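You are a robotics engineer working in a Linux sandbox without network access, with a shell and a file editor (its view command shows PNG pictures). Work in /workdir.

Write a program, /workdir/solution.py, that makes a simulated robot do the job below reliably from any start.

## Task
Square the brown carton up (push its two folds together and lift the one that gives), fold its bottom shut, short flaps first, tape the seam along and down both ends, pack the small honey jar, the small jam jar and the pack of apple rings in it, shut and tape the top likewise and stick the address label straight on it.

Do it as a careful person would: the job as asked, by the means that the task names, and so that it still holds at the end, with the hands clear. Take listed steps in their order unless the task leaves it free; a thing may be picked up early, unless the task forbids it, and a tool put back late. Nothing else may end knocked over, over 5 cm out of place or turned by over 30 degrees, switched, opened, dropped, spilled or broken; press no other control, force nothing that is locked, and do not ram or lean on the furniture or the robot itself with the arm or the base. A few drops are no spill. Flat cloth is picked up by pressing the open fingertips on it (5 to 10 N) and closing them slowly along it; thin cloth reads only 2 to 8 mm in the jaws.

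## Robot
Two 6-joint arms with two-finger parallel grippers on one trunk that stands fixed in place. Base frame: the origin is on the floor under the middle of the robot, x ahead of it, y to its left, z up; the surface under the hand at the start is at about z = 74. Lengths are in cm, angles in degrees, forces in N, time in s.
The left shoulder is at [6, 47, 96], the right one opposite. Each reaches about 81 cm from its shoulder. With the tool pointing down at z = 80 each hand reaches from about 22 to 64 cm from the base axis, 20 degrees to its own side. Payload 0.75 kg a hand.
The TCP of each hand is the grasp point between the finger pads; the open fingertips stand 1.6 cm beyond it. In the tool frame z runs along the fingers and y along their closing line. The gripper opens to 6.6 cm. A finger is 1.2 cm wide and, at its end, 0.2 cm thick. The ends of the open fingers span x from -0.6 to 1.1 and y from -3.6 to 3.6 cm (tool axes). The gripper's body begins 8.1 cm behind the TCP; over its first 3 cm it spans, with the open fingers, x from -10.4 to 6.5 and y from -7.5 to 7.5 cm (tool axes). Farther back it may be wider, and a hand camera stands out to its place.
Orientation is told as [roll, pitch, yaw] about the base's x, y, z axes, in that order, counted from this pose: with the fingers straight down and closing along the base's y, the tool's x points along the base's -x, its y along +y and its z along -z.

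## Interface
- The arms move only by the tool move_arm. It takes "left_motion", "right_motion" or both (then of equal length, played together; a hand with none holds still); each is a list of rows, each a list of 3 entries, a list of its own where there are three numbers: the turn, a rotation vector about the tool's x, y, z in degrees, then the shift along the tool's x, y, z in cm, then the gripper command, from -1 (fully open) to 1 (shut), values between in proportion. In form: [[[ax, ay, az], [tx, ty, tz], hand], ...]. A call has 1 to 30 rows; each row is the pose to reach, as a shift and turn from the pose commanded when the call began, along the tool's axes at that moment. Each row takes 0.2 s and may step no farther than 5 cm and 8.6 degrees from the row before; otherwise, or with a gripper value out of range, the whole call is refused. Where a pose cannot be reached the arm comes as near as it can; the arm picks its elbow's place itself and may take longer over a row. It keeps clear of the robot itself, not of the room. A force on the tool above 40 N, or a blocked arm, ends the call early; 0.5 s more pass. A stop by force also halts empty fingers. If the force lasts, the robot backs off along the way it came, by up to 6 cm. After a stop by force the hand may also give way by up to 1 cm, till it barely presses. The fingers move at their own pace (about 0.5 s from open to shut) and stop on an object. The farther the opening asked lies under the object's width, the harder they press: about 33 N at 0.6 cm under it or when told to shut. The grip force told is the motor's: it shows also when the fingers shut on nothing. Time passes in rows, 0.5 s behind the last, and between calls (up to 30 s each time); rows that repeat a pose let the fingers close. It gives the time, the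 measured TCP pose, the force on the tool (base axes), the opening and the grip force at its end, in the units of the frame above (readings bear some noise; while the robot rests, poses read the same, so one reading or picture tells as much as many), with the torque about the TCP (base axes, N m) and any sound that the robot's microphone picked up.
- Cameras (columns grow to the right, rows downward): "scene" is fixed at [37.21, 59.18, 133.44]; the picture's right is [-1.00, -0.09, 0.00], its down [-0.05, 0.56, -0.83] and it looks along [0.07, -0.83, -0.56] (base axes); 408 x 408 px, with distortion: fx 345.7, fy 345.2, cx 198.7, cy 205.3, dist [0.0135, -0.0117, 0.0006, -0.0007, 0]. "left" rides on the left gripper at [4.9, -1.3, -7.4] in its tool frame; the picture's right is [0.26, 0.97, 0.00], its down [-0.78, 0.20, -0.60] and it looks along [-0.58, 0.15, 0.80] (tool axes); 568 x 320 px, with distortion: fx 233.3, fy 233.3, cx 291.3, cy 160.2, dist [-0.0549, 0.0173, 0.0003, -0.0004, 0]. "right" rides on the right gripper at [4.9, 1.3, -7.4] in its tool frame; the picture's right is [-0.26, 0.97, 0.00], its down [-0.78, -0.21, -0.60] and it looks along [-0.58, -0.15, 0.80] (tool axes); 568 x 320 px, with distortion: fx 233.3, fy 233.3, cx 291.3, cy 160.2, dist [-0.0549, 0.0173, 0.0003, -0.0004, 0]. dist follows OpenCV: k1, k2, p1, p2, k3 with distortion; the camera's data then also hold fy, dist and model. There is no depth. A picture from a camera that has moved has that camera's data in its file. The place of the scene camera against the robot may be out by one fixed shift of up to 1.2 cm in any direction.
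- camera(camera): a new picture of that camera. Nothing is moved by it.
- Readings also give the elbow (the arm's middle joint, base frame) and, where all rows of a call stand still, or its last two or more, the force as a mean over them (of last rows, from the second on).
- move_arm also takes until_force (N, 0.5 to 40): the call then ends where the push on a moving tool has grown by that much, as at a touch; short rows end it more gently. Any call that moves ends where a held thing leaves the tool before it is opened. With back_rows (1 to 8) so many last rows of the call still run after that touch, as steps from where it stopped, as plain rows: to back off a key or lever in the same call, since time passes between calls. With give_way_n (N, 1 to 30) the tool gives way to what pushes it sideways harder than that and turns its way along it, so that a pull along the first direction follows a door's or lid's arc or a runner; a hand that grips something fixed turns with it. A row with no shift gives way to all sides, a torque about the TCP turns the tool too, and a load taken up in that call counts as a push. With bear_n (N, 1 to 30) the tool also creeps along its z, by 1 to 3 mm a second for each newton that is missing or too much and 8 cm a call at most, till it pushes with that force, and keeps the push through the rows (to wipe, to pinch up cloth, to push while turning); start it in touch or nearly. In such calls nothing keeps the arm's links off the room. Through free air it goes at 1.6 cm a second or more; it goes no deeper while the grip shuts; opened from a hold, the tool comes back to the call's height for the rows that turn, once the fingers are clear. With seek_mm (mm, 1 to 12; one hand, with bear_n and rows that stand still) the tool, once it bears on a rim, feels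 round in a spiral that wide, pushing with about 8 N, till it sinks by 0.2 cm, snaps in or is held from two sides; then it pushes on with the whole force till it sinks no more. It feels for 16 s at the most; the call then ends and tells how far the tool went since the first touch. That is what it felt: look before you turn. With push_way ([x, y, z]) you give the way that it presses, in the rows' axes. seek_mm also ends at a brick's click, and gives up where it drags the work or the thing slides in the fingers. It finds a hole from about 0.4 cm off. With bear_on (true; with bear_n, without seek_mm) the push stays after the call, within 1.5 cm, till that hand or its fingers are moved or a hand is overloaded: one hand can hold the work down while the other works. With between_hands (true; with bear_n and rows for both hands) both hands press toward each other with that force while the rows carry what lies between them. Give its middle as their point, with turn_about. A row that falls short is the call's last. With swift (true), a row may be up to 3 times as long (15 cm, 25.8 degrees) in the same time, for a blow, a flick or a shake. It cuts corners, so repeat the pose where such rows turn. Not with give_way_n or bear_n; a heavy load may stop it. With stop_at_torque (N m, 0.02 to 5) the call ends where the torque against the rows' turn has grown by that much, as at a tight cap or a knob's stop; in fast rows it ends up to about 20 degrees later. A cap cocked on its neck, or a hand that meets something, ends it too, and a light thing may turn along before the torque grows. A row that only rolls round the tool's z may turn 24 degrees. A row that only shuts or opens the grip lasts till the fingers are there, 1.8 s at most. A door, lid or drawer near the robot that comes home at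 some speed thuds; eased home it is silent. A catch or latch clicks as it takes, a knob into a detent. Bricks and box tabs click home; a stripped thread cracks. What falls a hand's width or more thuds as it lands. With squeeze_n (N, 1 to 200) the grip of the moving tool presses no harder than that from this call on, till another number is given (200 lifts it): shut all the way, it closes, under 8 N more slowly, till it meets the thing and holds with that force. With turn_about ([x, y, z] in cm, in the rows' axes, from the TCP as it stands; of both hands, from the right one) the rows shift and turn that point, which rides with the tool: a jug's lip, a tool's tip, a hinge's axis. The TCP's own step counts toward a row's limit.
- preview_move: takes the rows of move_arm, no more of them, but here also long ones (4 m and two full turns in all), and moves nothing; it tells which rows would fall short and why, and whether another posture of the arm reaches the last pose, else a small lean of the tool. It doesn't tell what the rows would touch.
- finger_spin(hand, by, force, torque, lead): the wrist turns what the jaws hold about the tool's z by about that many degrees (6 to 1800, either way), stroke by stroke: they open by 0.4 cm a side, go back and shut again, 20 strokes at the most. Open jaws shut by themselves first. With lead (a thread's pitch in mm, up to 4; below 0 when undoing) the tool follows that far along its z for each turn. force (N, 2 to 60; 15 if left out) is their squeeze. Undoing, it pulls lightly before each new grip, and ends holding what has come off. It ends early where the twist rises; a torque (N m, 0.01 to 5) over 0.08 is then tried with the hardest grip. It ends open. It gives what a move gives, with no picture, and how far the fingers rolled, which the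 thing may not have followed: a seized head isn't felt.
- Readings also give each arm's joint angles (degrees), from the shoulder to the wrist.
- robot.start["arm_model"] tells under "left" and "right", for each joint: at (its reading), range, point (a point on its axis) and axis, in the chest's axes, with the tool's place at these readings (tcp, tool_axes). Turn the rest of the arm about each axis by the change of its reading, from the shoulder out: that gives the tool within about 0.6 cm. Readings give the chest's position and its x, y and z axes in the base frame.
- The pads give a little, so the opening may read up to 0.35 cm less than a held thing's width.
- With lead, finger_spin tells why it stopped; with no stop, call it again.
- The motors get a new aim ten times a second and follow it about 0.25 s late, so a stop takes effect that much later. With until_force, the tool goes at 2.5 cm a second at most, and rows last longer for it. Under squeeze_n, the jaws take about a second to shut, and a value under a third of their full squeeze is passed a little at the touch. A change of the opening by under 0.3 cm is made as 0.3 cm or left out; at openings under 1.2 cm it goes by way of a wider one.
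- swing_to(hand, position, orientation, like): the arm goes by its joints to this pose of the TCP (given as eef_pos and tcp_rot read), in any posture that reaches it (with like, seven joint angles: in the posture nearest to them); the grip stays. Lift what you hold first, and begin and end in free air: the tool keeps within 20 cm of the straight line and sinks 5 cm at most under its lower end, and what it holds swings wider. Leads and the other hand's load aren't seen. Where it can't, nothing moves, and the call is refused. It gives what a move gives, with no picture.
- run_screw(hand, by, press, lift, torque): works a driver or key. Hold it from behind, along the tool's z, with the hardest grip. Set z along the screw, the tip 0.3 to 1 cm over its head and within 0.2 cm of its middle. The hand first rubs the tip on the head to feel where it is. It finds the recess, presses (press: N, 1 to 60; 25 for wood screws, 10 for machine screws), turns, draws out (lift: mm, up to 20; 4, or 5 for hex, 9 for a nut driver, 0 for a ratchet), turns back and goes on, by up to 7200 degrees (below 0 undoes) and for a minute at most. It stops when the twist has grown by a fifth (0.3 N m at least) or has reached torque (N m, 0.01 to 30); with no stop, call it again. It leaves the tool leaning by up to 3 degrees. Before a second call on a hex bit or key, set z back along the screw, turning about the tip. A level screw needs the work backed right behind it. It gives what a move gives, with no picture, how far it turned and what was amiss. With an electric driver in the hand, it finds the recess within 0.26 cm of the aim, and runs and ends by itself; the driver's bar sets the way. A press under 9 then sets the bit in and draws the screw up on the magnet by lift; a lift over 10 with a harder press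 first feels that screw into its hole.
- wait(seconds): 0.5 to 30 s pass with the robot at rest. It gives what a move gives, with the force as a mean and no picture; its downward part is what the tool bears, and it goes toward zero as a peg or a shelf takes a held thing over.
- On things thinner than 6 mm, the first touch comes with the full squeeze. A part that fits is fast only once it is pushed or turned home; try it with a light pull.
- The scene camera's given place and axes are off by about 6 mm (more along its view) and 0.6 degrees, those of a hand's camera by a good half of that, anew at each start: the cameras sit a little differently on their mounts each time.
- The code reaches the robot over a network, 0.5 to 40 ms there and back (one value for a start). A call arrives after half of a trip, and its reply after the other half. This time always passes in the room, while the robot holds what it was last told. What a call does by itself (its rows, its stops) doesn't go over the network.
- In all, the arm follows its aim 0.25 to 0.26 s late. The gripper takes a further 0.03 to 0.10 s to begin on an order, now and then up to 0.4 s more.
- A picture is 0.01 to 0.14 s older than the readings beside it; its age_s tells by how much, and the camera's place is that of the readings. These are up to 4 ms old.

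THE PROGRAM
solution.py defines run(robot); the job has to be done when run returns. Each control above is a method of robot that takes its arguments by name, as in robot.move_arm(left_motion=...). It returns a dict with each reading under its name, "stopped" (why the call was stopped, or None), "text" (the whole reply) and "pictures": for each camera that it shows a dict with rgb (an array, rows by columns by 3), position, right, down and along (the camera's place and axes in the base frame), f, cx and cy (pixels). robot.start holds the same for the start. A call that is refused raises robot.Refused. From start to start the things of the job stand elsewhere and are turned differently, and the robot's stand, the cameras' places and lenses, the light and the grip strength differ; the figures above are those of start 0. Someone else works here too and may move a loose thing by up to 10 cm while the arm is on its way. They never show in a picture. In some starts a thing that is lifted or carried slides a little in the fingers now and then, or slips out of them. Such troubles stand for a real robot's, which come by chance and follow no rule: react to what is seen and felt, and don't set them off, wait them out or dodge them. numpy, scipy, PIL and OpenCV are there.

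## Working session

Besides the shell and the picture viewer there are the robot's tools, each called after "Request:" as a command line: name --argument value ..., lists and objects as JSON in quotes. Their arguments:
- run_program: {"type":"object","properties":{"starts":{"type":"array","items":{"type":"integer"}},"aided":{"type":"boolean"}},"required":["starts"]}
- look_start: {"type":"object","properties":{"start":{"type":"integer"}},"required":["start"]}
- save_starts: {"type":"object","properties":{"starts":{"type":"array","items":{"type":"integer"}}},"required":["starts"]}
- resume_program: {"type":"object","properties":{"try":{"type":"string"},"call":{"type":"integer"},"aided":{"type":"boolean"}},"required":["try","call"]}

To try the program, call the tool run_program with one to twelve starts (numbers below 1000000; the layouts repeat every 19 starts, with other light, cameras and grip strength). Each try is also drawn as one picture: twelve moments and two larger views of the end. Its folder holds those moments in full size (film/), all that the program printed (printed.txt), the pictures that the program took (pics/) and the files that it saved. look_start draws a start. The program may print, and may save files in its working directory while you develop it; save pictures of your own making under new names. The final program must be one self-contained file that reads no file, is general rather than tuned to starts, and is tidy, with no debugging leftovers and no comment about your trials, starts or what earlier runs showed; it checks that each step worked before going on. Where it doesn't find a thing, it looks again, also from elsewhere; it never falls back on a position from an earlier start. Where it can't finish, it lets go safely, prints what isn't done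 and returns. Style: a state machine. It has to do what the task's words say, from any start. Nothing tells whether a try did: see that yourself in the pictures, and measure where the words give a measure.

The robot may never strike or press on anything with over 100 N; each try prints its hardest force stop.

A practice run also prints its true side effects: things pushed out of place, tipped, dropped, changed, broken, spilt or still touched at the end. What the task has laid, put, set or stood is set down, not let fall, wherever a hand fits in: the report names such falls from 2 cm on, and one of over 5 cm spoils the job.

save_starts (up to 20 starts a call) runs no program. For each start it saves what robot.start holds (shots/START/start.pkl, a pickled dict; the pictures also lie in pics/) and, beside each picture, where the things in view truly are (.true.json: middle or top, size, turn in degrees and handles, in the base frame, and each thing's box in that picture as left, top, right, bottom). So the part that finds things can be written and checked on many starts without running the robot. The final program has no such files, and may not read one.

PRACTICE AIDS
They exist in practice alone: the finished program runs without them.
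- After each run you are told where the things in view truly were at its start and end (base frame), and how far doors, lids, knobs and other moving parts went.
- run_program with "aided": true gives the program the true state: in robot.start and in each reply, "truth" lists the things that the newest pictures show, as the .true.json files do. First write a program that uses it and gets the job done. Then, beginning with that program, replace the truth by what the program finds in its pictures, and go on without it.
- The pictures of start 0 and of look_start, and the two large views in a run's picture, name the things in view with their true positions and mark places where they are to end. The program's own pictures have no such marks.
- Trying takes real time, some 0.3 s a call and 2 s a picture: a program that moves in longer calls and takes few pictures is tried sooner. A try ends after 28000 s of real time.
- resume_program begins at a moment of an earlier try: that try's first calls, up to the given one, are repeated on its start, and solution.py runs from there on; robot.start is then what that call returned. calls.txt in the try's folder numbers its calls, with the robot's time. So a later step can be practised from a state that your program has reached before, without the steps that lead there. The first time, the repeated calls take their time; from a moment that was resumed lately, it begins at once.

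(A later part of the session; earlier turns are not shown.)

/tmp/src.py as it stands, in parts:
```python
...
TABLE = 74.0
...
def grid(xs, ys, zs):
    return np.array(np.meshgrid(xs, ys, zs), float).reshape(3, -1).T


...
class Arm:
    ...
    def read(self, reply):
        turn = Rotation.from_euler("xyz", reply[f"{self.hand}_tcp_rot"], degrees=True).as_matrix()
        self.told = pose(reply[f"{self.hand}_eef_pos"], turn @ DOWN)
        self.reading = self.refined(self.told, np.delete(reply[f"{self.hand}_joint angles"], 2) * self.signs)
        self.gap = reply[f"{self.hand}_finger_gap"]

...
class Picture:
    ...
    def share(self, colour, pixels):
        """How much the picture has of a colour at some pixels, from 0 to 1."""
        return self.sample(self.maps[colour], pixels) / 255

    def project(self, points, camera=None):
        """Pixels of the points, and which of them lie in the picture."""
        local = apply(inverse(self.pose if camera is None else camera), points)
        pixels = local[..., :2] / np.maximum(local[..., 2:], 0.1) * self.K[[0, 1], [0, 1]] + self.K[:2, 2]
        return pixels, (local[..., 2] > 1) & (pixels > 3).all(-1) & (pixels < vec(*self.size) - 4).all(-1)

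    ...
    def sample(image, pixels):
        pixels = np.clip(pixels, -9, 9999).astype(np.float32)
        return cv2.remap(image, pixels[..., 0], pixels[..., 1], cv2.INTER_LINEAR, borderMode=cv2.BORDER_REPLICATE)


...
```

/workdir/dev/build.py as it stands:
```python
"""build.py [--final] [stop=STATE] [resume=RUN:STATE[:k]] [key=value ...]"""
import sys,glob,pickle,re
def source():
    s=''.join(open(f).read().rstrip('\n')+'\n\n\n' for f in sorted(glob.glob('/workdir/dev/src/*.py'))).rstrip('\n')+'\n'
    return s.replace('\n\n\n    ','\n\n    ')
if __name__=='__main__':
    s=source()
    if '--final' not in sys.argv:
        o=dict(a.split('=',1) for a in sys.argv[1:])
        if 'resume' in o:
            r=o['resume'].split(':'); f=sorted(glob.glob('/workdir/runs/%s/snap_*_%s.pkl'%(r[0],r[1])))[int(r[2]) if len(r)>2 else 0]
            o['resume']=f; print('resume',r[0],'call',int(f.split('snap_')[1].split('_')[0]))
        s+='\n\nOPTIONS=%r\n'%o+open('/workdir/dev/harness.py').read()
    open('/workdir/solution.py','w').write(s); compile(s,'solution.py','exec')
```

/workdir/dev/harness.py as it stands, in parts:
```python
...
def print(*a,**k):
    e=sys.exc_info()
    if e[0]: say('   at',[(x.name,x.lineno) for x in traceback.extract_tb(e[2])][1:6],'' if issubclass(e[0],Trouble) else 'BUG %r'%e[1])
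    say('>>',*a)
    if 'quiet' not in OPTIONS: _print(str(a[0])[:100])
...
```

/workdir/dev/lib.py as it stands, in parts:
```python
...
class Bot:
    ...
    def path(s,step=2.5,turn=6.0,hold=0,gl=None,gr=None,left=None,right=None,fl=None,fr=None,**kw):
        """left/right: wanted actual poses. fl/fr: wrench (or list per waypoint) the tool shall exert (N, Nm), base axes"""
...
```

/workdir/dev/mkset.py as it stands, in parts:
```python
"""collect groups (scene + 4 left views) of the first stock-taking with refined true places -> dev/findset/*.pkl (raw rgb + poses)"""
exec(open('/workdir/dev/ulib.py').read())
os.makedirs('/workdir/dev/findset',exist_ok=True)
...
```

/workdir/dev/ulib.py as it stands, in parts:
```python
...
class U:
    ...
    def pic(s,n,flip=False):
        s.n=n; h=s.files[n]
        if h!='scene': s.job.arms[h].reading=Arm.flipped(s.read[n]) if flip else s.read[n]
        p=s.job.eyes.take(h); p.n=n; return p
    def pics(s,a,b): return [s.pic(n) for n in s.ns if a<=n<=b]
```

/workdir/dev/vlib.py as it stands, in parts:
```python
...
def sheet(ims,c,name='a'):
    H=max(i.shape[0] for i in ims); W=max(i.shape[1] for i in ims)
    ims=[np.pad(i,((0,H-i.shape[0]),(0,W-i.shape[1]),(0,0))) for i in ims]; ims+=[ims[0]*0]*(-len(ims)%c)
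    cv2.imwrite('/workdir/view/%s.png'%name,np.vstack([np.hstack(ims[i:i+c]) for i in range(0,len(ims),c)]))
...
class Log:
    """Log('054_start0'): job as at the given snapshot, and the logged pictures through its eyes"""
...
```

View /workdir/view/a.png

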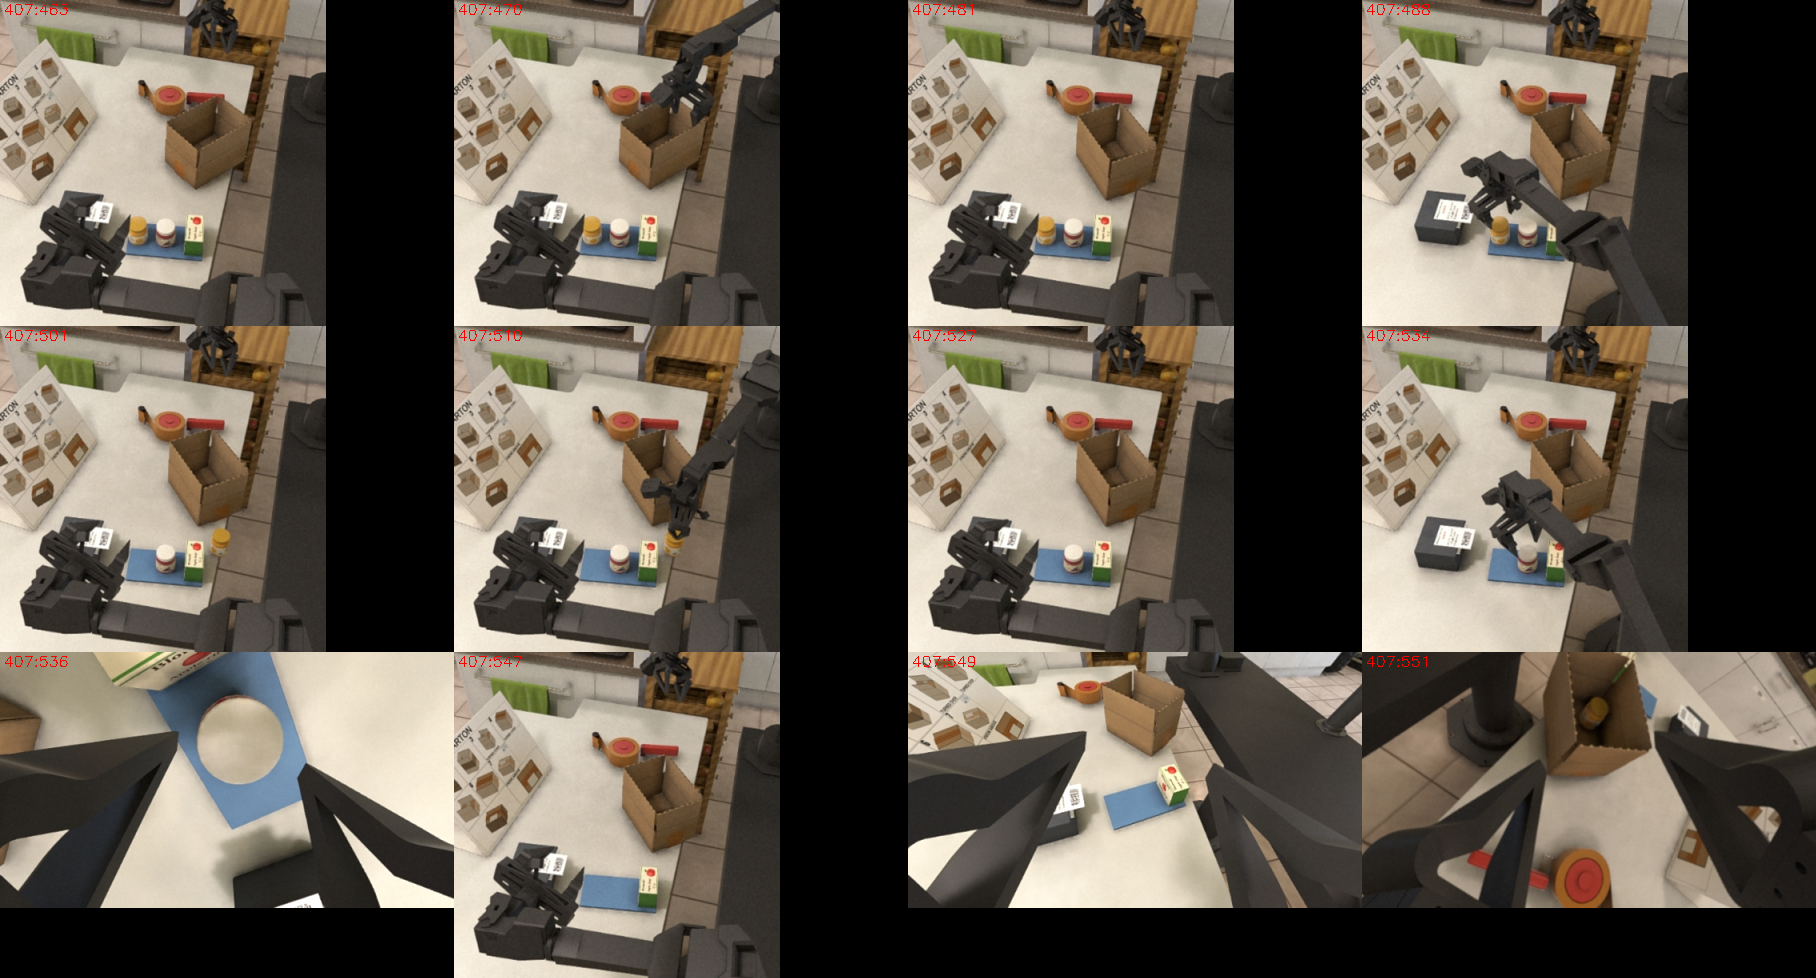

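```bash
cd /workdir; cat dev/src/c_vision.py; grep -n "TABLE_EDGE" dev/src/*.py | cut -c1-150
```

```text
# ---------------------------------------------------------------- vision

def ramp(value, zero, one):
    return np.clip((value - zero) / (one - zero), 0, 1)


def camera_pose(data):
    left, _, right = np.linalg.svd(np.column_stack([data["right"], data["down"], data["along"]]))
    return pose(data["position"], left @ right)


class Picture:
    """An undistorted picture, with a map for each of the colours that the things have."""

    def __init__(self, eye, data, white=None):
        self.eye = eye
        self.K = np.array([[data["f"], 0, data["cx"]], [0, data.get("fy", data["f"]), data["cy"]], [0, 0, 1]])
        rgb = np.asarray(data["rgb"], np.float32)
        self.size = rgb.shape[1::-1]
        lens = np.asarray(data.get("dist", np.zeros(5)), float)
        u, v = cv2.initUndistortRectifyMap(self.K, lens, None, self.K, self.size, cv2.CV_32FC1)
        self.rgb = cv2.GaussianBlur(cv2.remap(rgb, u, v, cv2.INTER_LINEAR, borderMode=cv2.BORDER_REPLICATE), (0, 0), 0.7)
        self.told = self.pose = camera_pose(data)
        self.reading = None
        self.white = self.table_colour(white)
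        self.maps = self.colour_maps()

    def table_colour(self, known):
        """The pale table gives the white balance; without enough of it in view only the exposure is renewed."""
        pixels, seen = self.project(grid(np.arange(30, 62), np.arange(-50, 40), [TABLE]))
        found = self.sample(self.rgb, pixels[seen][None])[0] if seen.any() else np.zeros((0, 3))
        if known is None:
            found = found[found.max(1) < 252]
            return np.median(found[found.min(1) >= 0.85 * np.percentile(found.min(1), 85)], axis=0)
        tint = known / known.mean()
        found = found / tint
        pale = found.mean(1)[(np.ptp(found, axis=1) < 0.12 * found.mean(1)) & (found.mean(1) > 70)]
        return tint * (np.percentile(pale, 65) if len(pale) > 40 else np.percentile(self.rgb, 95))

    def colour_maps(self):
        light = np.log(self.rgb / self.white + 0.02)
        red, yellow = light[..., 0] - light[..., 1], light[..., 1] - light[..., 2]
        level = np.exp(light).max(2)
        vivid = np.hypot(red, yellow)
        hue = np.degrees(np.arctan2(yellow, red))
        lit = ramp(level, 0.10, 0.18)
        dark = np.maximum(1 - lit, ramp(level, 0.50, 0.40) * ramp(vivid, 0.24, 0.16))
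        bright = ramp(level, 1.04, 1.10) * ramp(yellow, -0.08, -0.03)
        warm = lit * ramp(hue, 20, 32) * ramp(hue, 82, 72)
        maps = {
            "dark": dark,
            "slate": ramp(level, 0.68, 0.55) * np.maximum(dark, ramp(yellow, 0.08, 0.0) * ramp(vivid, 0.4, 0.3)),
            "card": warm * ramp(vivid, 0.17, 0.32),
            "orange": warm * ramp(vivid, 0.40, 0.60),
            "red": lit * ramp(red, 0.30, 0.50) * ramp(hue, 30, 18),
            "yellow": lit * ramp(yellow, 0.45, 0.70) * ramp(hue, 62, 70) * ramp(hue, 100, 92),
            "green": lit * ramp(red, -0.08, -0.20) * ramp(yellow, 0.10, 0.30),
            "blue": lit * ramp(red, -0.10, -0.25) * ramp(yellow, -0.10, -0.22),
            "cream": ramp(red, 0.10, 0.05) * ramp(yellow, 0.5, 0.4) * np.maximum(ramp(level, 0.45, 0.6) * ramp(yellow, 0.08, 0.15), bright),
            "pale": ramp(level, 0.40, 0.55) * ramp(vivid, 0.28, 0.16),
        }
        maps["paper"] = maps["pale"]
        return {name: (values * 255).astype(np.uint8) for name, values in maps.items()}

    def share(self, colour, pixels):
        """How much the picture has of a colour at some pixels, from 0 to 1."""
        return self.sample(self.maps[colour], pixels) / 255

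    def project(self, points, camera=None):
        """Pixels of the points, and which of them lie in the picture."""
        local = apply(inverse(self.pose if camera is None else camera), points)
        pixels = local[..., :2] / np.maximum(local[..., 2:], 0.1) * self.K[[0, 1], [0, 1]] + self.K[:2, 2]
        return pixels, (local[..., 2] > 1) & (pixels > 3).all(-1) & (pixels < vec(*self.size) - 4).all(-1)

    def rays(self, pixels):
        flat = (pixels - self.K[:2, 2]) / self.K[[0, 1], [0, 1]]
        return np.column_stack([flat, np.ones(len(flat))]) @ self.pose[:3, :3].T

    @staticmethod
    def sample(image, pixels):
        pixels = np.clip(pixels, -9, 9999).astype(np.float32)
        return cv2.remap(image, pixels[..., 0], pixels[..., 1], cv2.INTER_LINEAR, borderMode=cv2.BORDER_REPLICATE)


class Prism:
    """A convex part of a thing: an outline drawn out along z, with sample points on its edges."""

    def __init__(self, outline, low, high, colour, spacing=0.6):
        self.colour = colour
        outline = np.asarray(outline, float)
        lower, upper = [np.column_stack([outline, np.full(len(outline), z)]) for z in (low, high)]
        sides = np.cross(np.roll(lower, -1, 0) - lower, Z)
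        self.normals = np.vstack([sides / np.linalg.norm(sides, axis=1)[:, None], Z, -Z])
        self.offsets = np.r_[(self.normals[:-2] * lower).sum(1), high, -low]
        points, tangents = [], []
        for a, b in zip(np.vstack([lower, upper, lower]), np.vstack([np.roll(lower, -1, 0), np.roll(upper, -1, 0), upper])):
            count = round(np.linalg.norm(b - a) / spacing + 0.1 * (len(outline) > 4))
            if count > 1 or len(outline) > 4:
                count = max(count, 1)
                points += [a + (b - a) * (i + 0.5) / count for i in range(count)]
                tangents += [unit(b - a)] * count
        self.points, self.tangents = np.array(points), np.array(tangents)

    def depth(self, place, origin, rays):
        """How far along each ray the part begins; infinite where the ray misses it."""
        normals = self.normals @ place[:3, :3].T
        room = self.offsets + normals @ (place[:3, 3] - origin)
        slope = rays @ normals.T
        with np.errstate(divide="ignore", invalid="ignore"):
            reach = room / slope
        enter = np.where(slope < 0, reach, 0).max(1)
        leave = np.where(slope > 0, reach, np.inf).min(1)
        return np.where(enter < leave, enter, np.inf)


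def block(xs, ys, zs, colour, spacing=0.6):
    return Prism([(xs[0], ys[0]), (xs[1], ys[0]), (xs[1], ys[1]), (xs[0], ys[1])], *zs, colour, spacing)


def drum(x, y, radius, zs, colour):
    return Prism([(x + radius * cos(a), y + radius * sin(a)) for a in range(0, 360, 12)], *zs, colour)


def outline_points(picture, parts, places):
    """The edge samples at which this picture should show one colour of the thing ending.

    Returns for each its part, its place on that part, its pixel, the outward normal and the pixels per cm there.
    """
    owner = np.concatenate([np.full(len(part.points), i) for i, part in enumerate(parts)])
    local = np.vstack([part.points for part in parts])
    world = np.vstack([apply(M, part.points) for part, M in zip(parts, places)])
    along = np.vstack([part.tangents @ M[:3, :3].T for part, M in zip(parts, places)])
    pixels, seen = picture.project(world)
    way = picture.project(world + 0.05 * along)[0] - pixels
    length = np.linalg.norm(way, axis=1)
    own = apply(inverse(picture.pose), world)[:, 2]
    seen &= length > 0.2 * 0.05 * picture.K[0, 0] / np.maximum(own, 1)
    owner, local, pixels, own = owner[seen], local[seen], pixels[seen], own[seen]
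    normal = (way[seen] / length[seen, None]) @ vec([0, 1], [-1, 0])
    colours = np.array([part.colour for part in parts] + [""])

    def front(offset):
        rays = picture.rays(pixels + offset)
        depths = np.array([part.depth(M, picture.pose[:3, 3], rays) for part, M in zip(parts, places)])
        return np.where(np.isfinite(depths.min(0)), depths.argmin(0), -1), depths.min(0)

    (a, depth_a), (b, depth_b) = front(-0.3 * normal), front(0.3 * normal)
    flip = (b == owner) & (a != owner)
    normal[flip] *= -1
    inner, outer = np.where(flip, b, a), np.where(flip, a, b)
    keep = (inner == owner) & (colours[outer] != colours[inner]) & (np.minimum(depth_a, depth_b) > own - 1.2)
    keep &= (colours[owner] != "hidden") & (colours[outer] != "hidden")
    return owner[keep], local[keep], pixels[keep], normal[keep], picture.K[0, 0] / own[keep]


def match_edges(picture, colour, pixels, normals, reach):
    """Along each normal: where the colour ends, how clearly it does, and whether that spot is open to view."""
    steps = np.arange(-reach - 4, reach + 4.1, 0.5)
    lines = pixels[:, None] + normals[:, None] * steps[:, None]
    rgb = np.log(picture.sample(picture.rgb, lines) + 20)
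    change = np.zeros(lines.shape[:2])
    change[:, 1:-1] = np.linalg.norm(rgb[:, 2:] - rgb[:, :-2], axis=2)
    dark = picture.share("dark", lines)
    outside = (lines < 1).any(2) | (lines > vec(*picture.size) - 2).any(2)

    def side(values, way):
        return np.mean([np.roll(values, -way * k, 1) for k in (3, 4, 5, 6)], axis=0)

    own = picture.share(colour, lines)
    score = (side(own, -1) - side(own, 1)) * (0.7 + 0.3 * np.minimum(change / 0.08, 1))
    if colour in ("pale", "paper", "cream"):
        light = np.maximum(picture.share("pale", lines), own)
        score = np.maximum(score, side(light, -1) * np.minimum(change / 0.08, 0.8))
    blocked = outside * 1.0 if colour in ("paper", "slate") else np.maximum(dark, outside)
    free = 1 - np.maximum(side(blocked, 1), side(blocked, -1))
    score = score * free * (abs(steps) <= reach)
    best = (score * (1 - 0.3 * (steps / reach) ** 2)).argmax(1)
    rows = np.arange(len(best))[:, None]
    near = np.clip(best[:, None] + np.arange(-3, 4), 0, len(steps) - 1)
    weight = np.maximum(change[rows, near] - 0.6 * change[rows, near].max(1, keepdims=True), 1e-9)
    offset = (weight * steps[near]).sum(1) / weight.sum(1)
    return offset, np.minimum(score[rows[:, 0], best], 1), free[:, len(steps) // 2] > 0.7


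def find_edges(picture, parts, places, reach):
    owner, local, pixels, normals, scale = outline_points(picture, parts, places)
    offset, clarity, open_view = np.zeros(len(owner)), np.zeros(len(owner)), np.zeros(len(owner), bool)
    for colour in {parts[i].colour for i in owner}:
        chosen = np.array([parts[i].colour == colour for i in owner])
        offset[chosen], clarity[chosen], open_view[chosen] = match_edges(picture, colour, pixels[chosen], normals[chosen], reach)
    return dict(owner=owner, local=local, normals=normals, target=pixels + normals * offset[:, None],
                offset=offset, clarity=clarity, open_view=open_view, found=(clarity > 0.3) & (abs(offset) < np.maximum(2, 0.2 * scale)))


def fit(parts, model, start, spread, pictures, cameras=None, reaches=(14, 9, 6, 4, 3, 3)):
    """Bring a model's outline onto the pictures.

    model(x) gives the parts' poses and cameras(x) those of the pictures; start and spread are the prior
    for x. Returns x, its uncertainty and, for each picture, how many of the outline's samples were found
    and how many were open to view.
    """
    x, prior = np.array(start, float), np.diag(1 / np.square(spread))
    cameras = cameras or (lambda x: [picture.pose for picture in pictures])

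    def misses(x, edges):
        places, out = np.array(model(x)), []
        for picture, camera, e in zip(pictures, cameras(x), edges):
            M = places[e["owner"]]
            world = np.einsum("nij,nj->ni", M[:, :3, :3], e["local"]) + M[:, :3, 3]
            out.append(((picture.project(world, camera)[0] - e["target"]) * e["normals"]).sum(1))
        return np.concatenate(out)

    def look(reach):
        for picture, camera in zip(pictures, cameras(x)):
            picture.pose = camera
        return [find_edges(picture, parts, model(x), reach) for picture in pictures]

    for reach in reaches:
        edges = look(reach)
        trust = ramp(np.concatenate([e["clarity"] for e in edges]), 0.25, 0.6)
        miss = misses(x, edges)
        slopes = np.column_stack([(misses(x + 0.01 * d, edges) - miss) / 0.01 for d in np.eye(len(x))])
        step = np.zeros(len(x))
        for scale in np.maximum(vec(1, 0.6, 0.35, 0.25) * reach, 0.8):
            weight = trust / (1 + ((miss + slopes @ step) / scale) ** 2) ** 2 / max(2.0, reach / 2) ** 2
            information = slopes.T @ (slopes * weight[:, None]) + prior
            step = -np.linalg.solve(information, slopes.T @ (weight * miss) + prior @ (x - start))
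        x += step
    support = [(e["found"].sum(), e["open_view"].sum()) for e in look(reaches[-1])]
    return x, np.sqrt(np.diag(np.linalg.inv(information))), np.array(support)


def likeness(picture, parts, places, shifts):
    """How well the picture's colours suit a thing, from -1 to 1, for each of some small shifts of it."""
    corners = np.vstack([apply(M, part.points) for part, M in zip(parts, places)])
    pixels, seen = picture.project(corners)
    own = apply(inverse(picture.pose), corners)[:, 2]
    if seen.mean() < 0.2 or own.min() < 3:
        return np.zeros(len(shifts))
    low, high = pixels.min(0), pixels.max(0)
    columns, rows = np.linspace(low - (high - low) * 0.12, high + (high - low) * 0.12, 22).T
    rays = picture.rays(grid(columns, rows, [0])[:, :2])
    depths = np.array([part.depth(M, picture.pose[:3, 3], rays) for part, M in zip(parts, places)])
    hit = np.isfinite(depths.min(0))
    colours = np.where(hit, np.array([part.colour for part in parts])[depths.argmin(0)], "")
    points = picture.pose[:3, 3] + rays * np.where(hit, depths.min(0), own.mean())[:, None]
    pixels, seen = picture.project(points + shifts[:, None])
    dark, scores, weights = picture.share("dark", pixels), [], []
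    for colour in set(colours) - {"", "hidden"}:
        inside = colours == colour
        ring = (cv2.dilate(inside.reshape(22, 22).astype(np.uint8), np.ones((5, 5))).ravel() > 0) & ~hit
        value = picture.share(colour, pixels) * seen
        against = np.maximum(1 - value - dark, 0) * seen
        scores.append((value - 0.3 * against)[:, inside].mean(1) - (value[:, ring].mean(1) if ring.any() else 0))
        weights.append(np.sqrt(inside.sum()))
    return np.average(scores, axis=0, weights=weights) if scores else np.zeros(len(shifts))


def search(parts, model, zone, yaws, pictures, count=3):
    """The few unlike places (x, y, yaw) in a zone of the table at which the pictures best show a thing."""
    shifts = grid(np.arange(-4.5, 5, 1.5), np.arange(-4.5, 5, 1.5), [0])
    tiles = grid(*(np.arange(low + 5, high + 4, 10.5) for low, high in zone), yaws)
    scores = [sum(likeness(picture, parts, model(tile), shifts) for picture in pictures) for tile in tiles]
    scores, places, found = np.ravel(scores), (tiles[:, None] + shifts).reshape(-1, 3), []
    while len(found) < count and scores.max() > -99:
        found.append(places[scores.argmax()])
        scores[(np.linalg.norm(places[:, :2] - found[-1][:2], axis=1) < 4) & (abs(wrap(places[:, 2] - found[-1][2])) < 25)] = -99
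    return found


class Eyes:
    """Takes pictures, and knows what the joints' readings and the cameras' told places are off by."""

    JOINTS, BASE, MOUNT = (0.8, 0.7, 0.7, 3, 1.8, 3), (0.8, 0.8, 0.3, 0.4, 0.4, 0.01), (0.3, 0.3, 0.8, 0.4, 0.4, 0.4)
    SPREAD = vec(JOINTS, BASE, MOUNT, JOINTS, BASE, MOUNT, (1.2, 1.2, 1.8, 0.9, 0.9, 0.9))

    def __init__(self, rig):
        self.rig, self.arms = rig, rig.arms
        self.errors = np.zeros(self.SPREAD.shape)
        self.white = {}
        self.chance = np.random.default_rng(0)
        self.mount = {hand: inverse(rig.arms[hand].told) @ camera_pose(rig.robot.start["pictures"][hand]) for hand in HANDS}

    def take(self, eye):
        if eye in self.arms:
            self.rig.wait(0.5)
        picture = Picture(eye, self.rig.robot.camera(camera=eye)["pictures"][eye], self.white.get(eye))
        self.white.setdefault(eye, picture.white)
        if eye in self.arms:
            picture.reading = self.arms[eye].refined(picture.told @ inverse(self.mount[eye]), self.arms[eye].reading)
            picture.mount = inverse(self.arms[eye].as_told(picture.reading)) @ picture.told
        picture.pose = self.camera(picture, self.errors)
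        return picture

    def camera(self, picture, errors):
        if picture.eye == "scene":
            return picture.told @ twist(errors[6])
        arm = self.arms[picture.eye]
        joints, base, mount = errors[3 * HANDS.index(picture.eye):][:3]
        return arm.chain(picture.reading + joints, pose(arm.shoulder) @ twist(base))[0] @ picture.mount @ twist(mount)

    def calibrate(self, parts, model, place, pictures):
        """Find the errors from pictures of one thing. Returns its place and the pictures' support."""
        x, _, support = fit(parts, lambda x: model(x[:3]), np.r_[place, 0 * self.SPREAD.ravel()], np.r_[3, 3, 5, self.SPREAD.ravel()],
                            pictures, lambda x: [self.camera(picture, x[3:].reshape(-1, 6)) for picture in pictures],
                            (30, 24, 18, 12, 8, 5, 4, 3, 3))
        self.errors = x[3:].reshape(-1, 6)
        for i, arm in enumerate(self.arms.values()):
            arm.offset, arm.base = self.errors[3 * i], pose(arm.shoulder) @ twist(self.errors[3 * i + 1])
            arm.goal = arm.tool
        return x[:3], support

    def viewpoint(self, hand, target, offset, roll):
        """The tool pose whose camera sees the target above the fingertips, from the target plus the offset."""
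        camera = pose(target + offset, aim(-offset, rz(roll) @ X) @ rx(-18))
        return camera @ inverse(self.mount[hand])




dev/src/a_geometry.py:19:TABLE_EDGE = 27.0  # the table begins at this x or nearer
dev/src/g_job.py:197:            yield apply(planar(*place), grid([-19], [-2, 2], [0]))[:, 0].min() - TABLE_EDGE + 1
dev/src/g_job.py:584:            yield (outline + shift)[:, 0].min() - TABLE_EDGE + 5
dev/src/g_job.py:605:        push = max((-G[:3, 2], G[:3, 2]), key=lambda way: min(clearance((axle + 9 * way)[None], solids), (axle + 9 * way)[0] - TA
dev/src/g_job.py:738:                spots.append((np.r_[place, thing.foot if beyond.max() < 0.5 else TABLE], min(points[:, 0].min() - TABLE_EDGE + 1.
```

```bash
cd /workdir; ls shots | wc -l; ls shots/100 shots/100/pics; cat shots/100/pics/*scene*.true.json | head -c 1500; echo; ls runs | awk -F_ '{print $1}' | sort -u | tail -20 | tr '\n' ' '; cat dev/vlib.py
```

```text
79
shots/100:
pics
start.pkl

shots/100/pics:
000_left.json
000_left.png
000_left.true.json
000_right.json
000_right.png
000_right.true.json
000_scene.json
000_scene.png
000_scene.true.json
{"time_s": 0.0, "things": [{"name": "small honey jar", "centre": [51.8, 5.9, 78.2], "size": [5.0, 5.0, 6.8], "yaw": -119.0, "tilt": 0, "foot_top_z": [74.8, 81.6], "box": [132, 189, 150, 217]}, {"name": "brown carton inside", "top": [49.6, -19.5, 81.3], "size": [18.8, 12.8], "yaw": -92.0}, {"name": "small jam jar", "centre": [45.5, 9.5, 78.2], "size": [5.0, 5.0, 6.8], "yaw": -119.0, "tilt": 0, "foot_top_z": [74.8, 81.6], "box": [106, 190, 126, 217]}, {"name": "pack of apple rings", "centre": [39.0, 13.1, 78.3], "size": [8.0, 4.5, 7.0], "yaw": -119.0, "tilt": 0, "foot_top_z": [74.8, 81.8], "box": [78, 186, 102, 221]}, {"name": "address label", "centre": [63.1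, 9.8, 81.5], "size": [6.4, 9.6, 0.0], "yaw": -111.0, "tilt": 0, "foot_top_z": [81.4, 81.6], "box": [153, 171, 186, 185]}, {"name": "brown carton left bottom flap", "centre": [45.9, -16.3, 74.8], "handles": [[43.2, -18.5, 74.9]], "moves": "turns", "axis": [-0.03, -1.0, 0.03], "pivot": [49.5, -16.4, 74.8], "now": 0.0, "shut_open": [90.0, 0.0], "box": [135, 244, 183, 284]}, {"name": "brown carton front bottom flap", "centre": [45.5, -19.3, 74.2], "handles": [[42.8, -16.0, 74.2]], "moves": "turns", "axis": [0.03, 1.0, 0.0], "pivot": [49.0, -19.4, 74.2], "now": 0.0, "shut_open": [90.0, 0.0], "box": [134, 254, 181, 305]}, {"name": "brown carton back bottom flap", "centre": [45.1, -33.3, 75.1], "handles": [[42.3, -36.5, 75.1]], "moves": "turns", "axis": [-0.03, -1.0, 0.0], "pivot": [48.7, -33.4, 75.1], "now": 0.0, "shut_open": [9
064 065 066 067 068 069 073 074 075 076 077 078 079 080 081 082 083 084 085 086 import sys,glob,pickle,json,os,time,warnings; warnings.simplefilter('ignore')
sys.path.insert(0,'/workdir/dev')
import build as _b; _s=_b.source(); open('/tmp/src.py','w').write(_s); exec(compile(_s,'/tmp/src.py','exec'))
np.set_printoptions(precision=2,suppress=True,linewidth=170)
import lib as L
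def loadlog(r): return pickle.load(open(glob.glob('/workdir/runs/%s*/log.pkl'%r)[0],'rb'))
def alltruth(log):
    d={}
    for e in log:
        for t in e['reply'].get('truth',[]): d[t['name']]=t
    return d
class TB:
    def __init__(s,tr): s.truth=list(tr.values()) if isinstance(tr,dict) else tr
def draw(p,parts,places,s=2,reach=3):
    im=cv2.resize(np.clip(255*(p.rgb[...,::-1]/255)**.8,0,255).astype('uint8'),None,fx=s,fy=s,interpolation=cv2.INTER_CUBIC)
    e=find_edges(p,parts,places,reach)
    for t,n,o,c,v in zip(e['target'],e['normals'],e['offset'],e['clarity'],e['open_view']):
        q=(t-n*o+.5)*s-.5; cv2.circle(im,(int(round(q[0])),int(round(q[1]))),1,(0,255,0) if c>.3 and abs(o)<2 else (0,0,255) if v else (255,128,0),-1)
    return im
def sheet(ims,c,name='a'):
    H=max(i.shape[0] for i in ims); W=max(i.shape[1] for i in ims)
    ims=[np.pad(i,((0,H-i.shape[0]),(0,W-i.shape[1]),(0,0))) for i in ims]; ims+=[ims[0]*0]*(-len(ims)%c)
    cv2.imwrite('/workdir/view/%s.png'%name,np.vstack([np.hstack(ims[i:i+c]) for i in range(0,len(ims),c)]))
PAL=dict(dark=(60,60,60),card=(40,90,150),orange=(0,140,255),red=(0,0,255),yellow=(0,255,255),green=(0,200,0),blue=(255,80,0),cream=(170,255,200),pale=(255,255,255),slate=(110,110,110))
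def classes(p):
    im=np.full(p.rgb.shape,(128,0,128),float)
    for n in('pale','slate','dark','card','cream','orange','red','yellow','green','blue'):
        a=p.maps[n][...,None]; im=im*(1-a)+a*np.array(PAL[n])
    return im.astype('uint8')
class Replay:
    """feeds logged pictures (old Bot logs) through Eyes"""
    def __init__(s,st):
        s.start=pickle.load(open('/workdir/shots/%d/start.pkl'%st,'rb')); s.arms={h:Arm(h,s.start) for h in HANDS}; s.robot=s; s.eyes=Eyes(s)
    def camera(s,camera): return s.e['reply']
    def wait(s,t): pass
    def pic(s,e):
        s.e=e
        for a in s.arms.values(): a.read(e['last'])
        return s.eyes.take(e['cam'])
TRUE={'tape gun':'red tape gun','honey jar':'small honey jar','jam jar':'small jam jar','pack of apple rings':'pack of apple rings','board':'farm goods board','label feeder':'address label'}
def true_place(th,tr):
    t=tr.get(TRUE[th.name])
    return None if t is None else vec(*t['centre'][:2],t['yaw'],74 if th is FEEDER else t['foot_top_z'][0])
def load053(st):
    log=loadlog('053_start%d'%st); tr=alltruth(log); B,th=L.box_truth(TB(tr)); true=vec(B[0,3],B[1,3],heading(B[:3,0]))
    R=Replay(st); P=[R.pic(e) for i,e in enumerate(log) if e['kind']=='pic' and (e.get('tag')=='all' or log[i-1]['kind']=='wait')]
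    y,sup=R.eyes.calibrate(CARTON,lying_carton,true,P)
    return R,P,tr,y,true
def snaps(run,state): return [pickle.load(open(f,'rb')) for f in sorted(glob.glob('/workdir/runs/%s*/snap_*_%s.pkl'%(run,state)))]
class Log:
    """Log('054_start0'): job as at the given snapshot, and the logged pictures through its eyes"""
    Refused=KeyError
    def __init__(s,run,state='*',k=-1):
        s.log=loadlog(run+'/' if False else run) if '/' in run else pickle.load(open('/workdir/runs/%s/log.pkl'%run,'rb'))
        f=sorted(glob.glob('/workdir/runs/%s/snap_*_%s.pkl'%(run,state)))[k]; s.snap=snap=pickle.load(open(f,'rb')); s.start=snap['start']
        s.dir='/workdir/runs/%s/'%run; s.job=job=Job(s); restore(job,snap); job.rig.wait=lambda t:None
        s.tr=snap['seen']
    def camera(s,camera):
        r=s.e['reply']
        return dict(r,pictures={camera:dict(r['pictures'][camera],rgb=cv2.imread(s.dir+s.e['file'])[...,::-1])}) if 'file' in s.e else r
    def pic(s,e):
        if not isinstance(e,dict): e=[x for x in s.log if x['n']==e][0]
        s.e=e
        for a in s.job.arms.values(): a.read(e['last'])
        p=s.job.eyes.take(e['cam']); p.n=e['n']; p.truth=e['reply'].get('truth'); p.who=e['who']; return p
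    def pics(s,state=None,a=0,b=99999): return [s.pic(e) for e in s.log if e['kind']=='pic' and (state is None or e['state']==state) and a<=e['n']<=b]
exec(open('/workdir/dev/report.py').read())
```

```bash
cd /workdir; cat > dev/edge0.py <<'E'
exec(open('/workdir/dev/ulib.py').read())
ims=[]
for r in sys.argv[1:]:
    u=U(r); P=[u.pic(n) for n in u.ns[1:21]]
    xs,ys=np.arange(10,50,0.25),np.arange(-70,40,0.25)
    G=grid(xs,ys,[TABLE]).reshape(len(xs),len(ys),3)
    st=[]
    for p in P:
        px,seen=p.project(G); v=p.sample(p.rgb,px)/p.white*200; d=p.share('dark',px)
        v[~seen|(d>0.5)]=np.nan; st.append(v)
    m=np.nan_to_num(np.nanmedian(st,0)).clip(0,255).astype('uint8')[::-1,::-1,::-1].copy()
    for x in (20,25,30,35): m[len(xs)-1-int((x-10)*4),::6]=(0,0,255)
    for y in (-40,-20,0,20): m[::6,len(ys)-1-int((y+70)*4)]=(255,0,0)
    cv2.putText(m,r,(3,14),0,.45,(0,0,255),1); ims.append(m)
sheet(ims,3)
E
time python3 dev/edge0.py 086_start4{00,01,02,03,04,05,06,07,08,09,10,11} 083_start30{0,1,2}
```

```text
real	0m54.218s
user	1m4.256s
sys	0m0.728s
```

View /workdir/view/a.png

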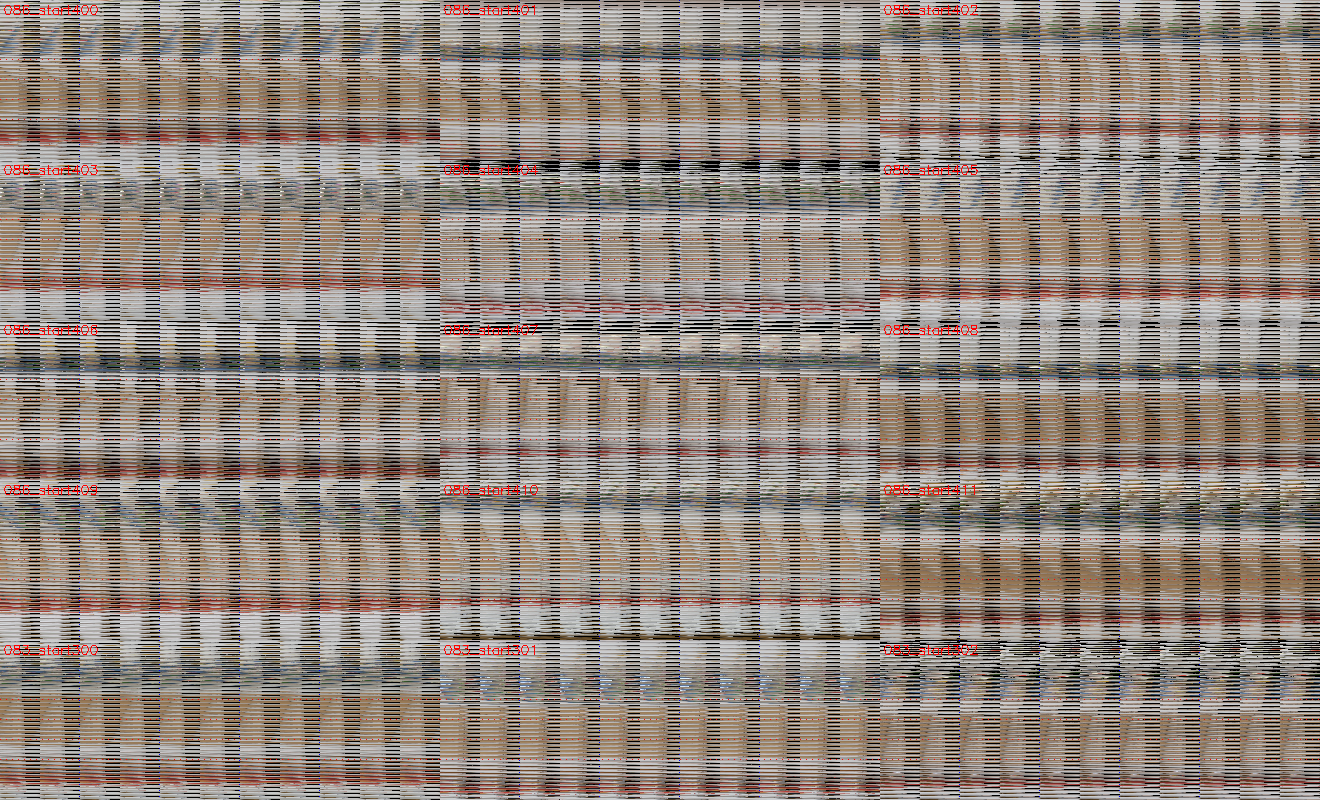

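```bash
cd /workdir; grep -n "def grid" -A3 dev/src/a_geometry.py; sed -i 's/G=grid(xs,ys,\[TABLE\]).reshape(len(xs),len(ys),3)/G=np.stack(np.broadcast_arrays(xs[:,None],ys[None],TABLE),-1).astype(float)/' dev/edge0.py; python3 dev/edge0.py 086_start4{00,01,02,03,04,05,06,07,08,09,10,11} 083_start30{0,1,2}
```

```text
129:def grid(xs, ys, zs):
130-    return np.array(np.meshgrid(xs, ys, zs), float).reshape(3, -1).T
131-
132-
```

View /workdir/view/a.png

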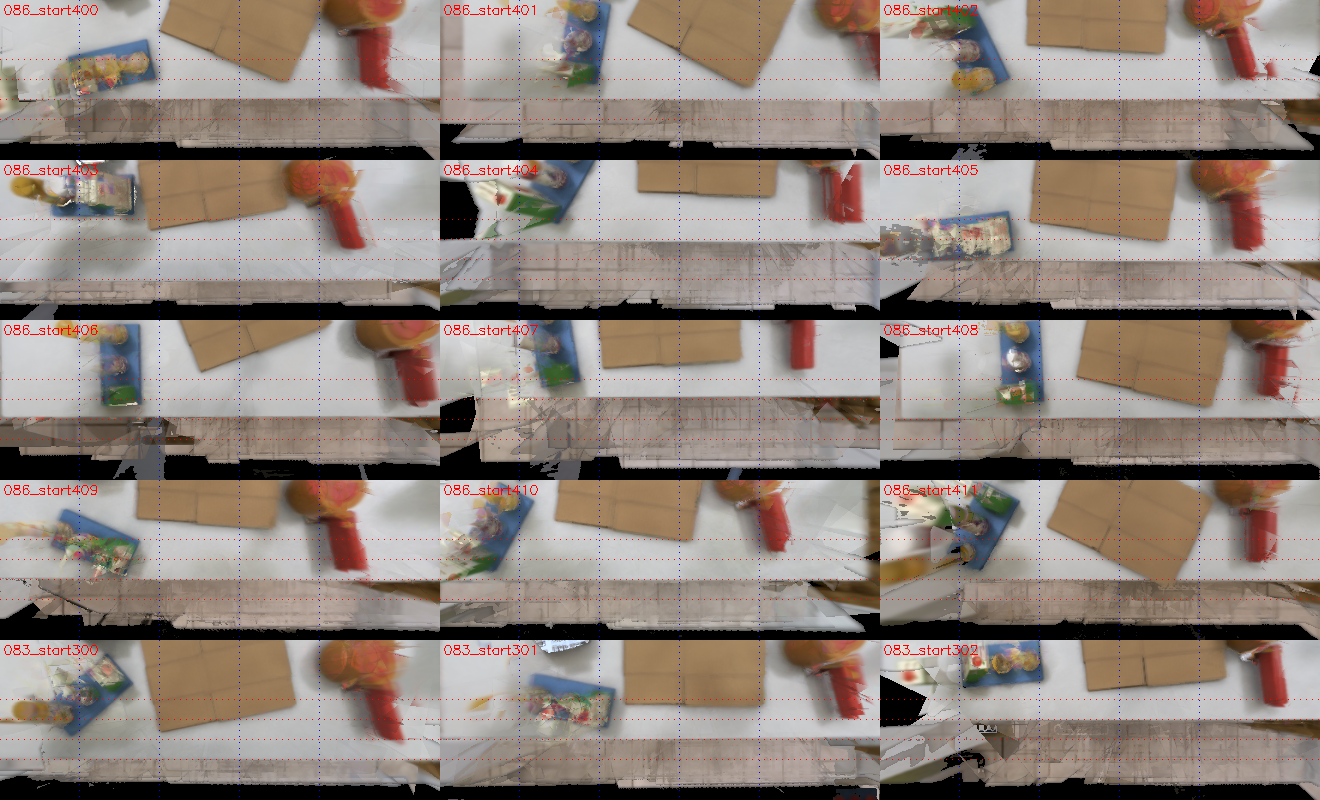

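```bash
cd /workdir; cat > dev/edge1.py <<'E'
exec(open('/workdir/dev/ulib.py').read())
def prof(pictures):
    xs=np.arange(16,38,0.25)
    lines=np.stack(np.broadcast_arrays(xs,np.arange(-50,26,2.)[:,None],TABLE),-1)
    steps=[]
    for picture in pictures:
        (inner,a),(outer,b)=(picture.project(lines+side*0.6*X) for side in (1,-1))
        step=np.log((picture.sample(picture.rgb,inner)[...,2]+5)/(picture.sample(picture.rgb,outer)[...,2]+5))
        steps.append(np.where(a&b&(picture.share('dark',inner)<.5)&(picture.share('dark',outer)<.5),step,np.nan))
    return xs,np.nanmean(np.clip(np.vstack(steps),-.2,.2),0)
for r in sys.argv[1:]:
    if os.path.exists('/workdir/runs/%s/log.pkl'%r):
        l=Log(r,'take_stock',0); P=l.pics('survey')[1:]
    else:
        u=U(r); P=[u.pic(n) for n in u.ns[1:21]]
    xs,s=prof(P); s=np.nan_to_num(s); i=s.argmax(); o=s[abs(xs-xs[i])>1.5].max()
    print(r,'L%d'%(int(r.split('start')[1])%19),'edge %.2f  score %.3f  other %.3f'%(xs[i],s[i],o),flush=True)
E
python3 dev/edge1.py 086_start4{00,01,02,03,04,05,06,07,08,09,10,11} 083_start3{00,01,02,03,04,05,06,07,08,09,10,11} 084_start{312,313,314,316,29,17} 074_start{33,51,24,26,27} 076_start{203,204}
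```

```text
086_start400 L1 edge 25.00  score 0.184  other 0.016
086_start401 L2 edge 25.00  score 0.154  other 0.052
086_start402 L3 edge 24.75  score 0.152  other 0.044
086_start403 L4 edge 19.75  score 0.162  other 0.041
086_start404 L5 edge 29.50  score 0.185  other 0.050
086_start405 L6 edge 24.75  score 0.148  other 0.032
086_start406 L7 edge 25.50  score 0.189  other 0.076
086_start407 L8 edge 31.00  score 0.162  other 0.052
086_start408 L9 edge 25.50  score 0.172  other 0.104
086_start409 L10 edge 24.75  score 0.155  other 0.063
086_start410 L11 edge 25.00  score 0.165  other 0.032
086_start411 L12 edge 24.75  score 0.158  other 0.075
083_start300 L15 edge 20.00  score 0.137  other 0.055
083_start301 L16 edge 25.00  score 0.164  other 0.040
083_start302 L17 edge 29.75  score 0.198  other 0.041
083_start303 L18 edge 24.75  score 0.164  other 0.075
083_start304 L0 edge 25.25  score 0.174  other 0.064
083_start305 L1 edge 25.00  score 0.188  other 0.025
083_start306 L2 edge 25.00  score 0.182  other 0.029
083_start307 L3 edge 25.00  score 0.145  other 0.058
083_start308 L4 edge 20.25  score 0.188  other 0.024
083_start309 L5 edge 30.00  score 0.189  other 0.047
083_start310 L6 edge 24.00  score 0.146  other 0.030
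083_start311 L7 edge 25.75  score 0.165  other 0.098
084_start312 L8 edge 30.75  score 0.167  other 0.051
084_start313 L9 edge 25.25  score 0.176  other 0.061
084_start314 L10 edge 25.00  score 0.163  other 0.051
084_start316 L12 edge 25.00  score 0.145  other 0.067
084_start29 L10 edge 24.75  score 0.165  other 0.054
084_start17 L17 edge 30.00  score 0.192  other 0.060
074_start33 L14 edge 25.50  score 0.137  other 0.032
074_start51 L13 edge 24.75  score 0.175  other 0.029
074_start24 L5 edge 29.50  score 0.187  other 0.041
074_start26 L7 edge 25.25  score 0.170  other 0.064
074_start27 L8 edge 31.00  score 0.175  other 0.074
076_start203 L13 edge 24.50  score 0.171  other 0.055
076_start204 L14 edge 25.50  score 0.158  other 0.040
```

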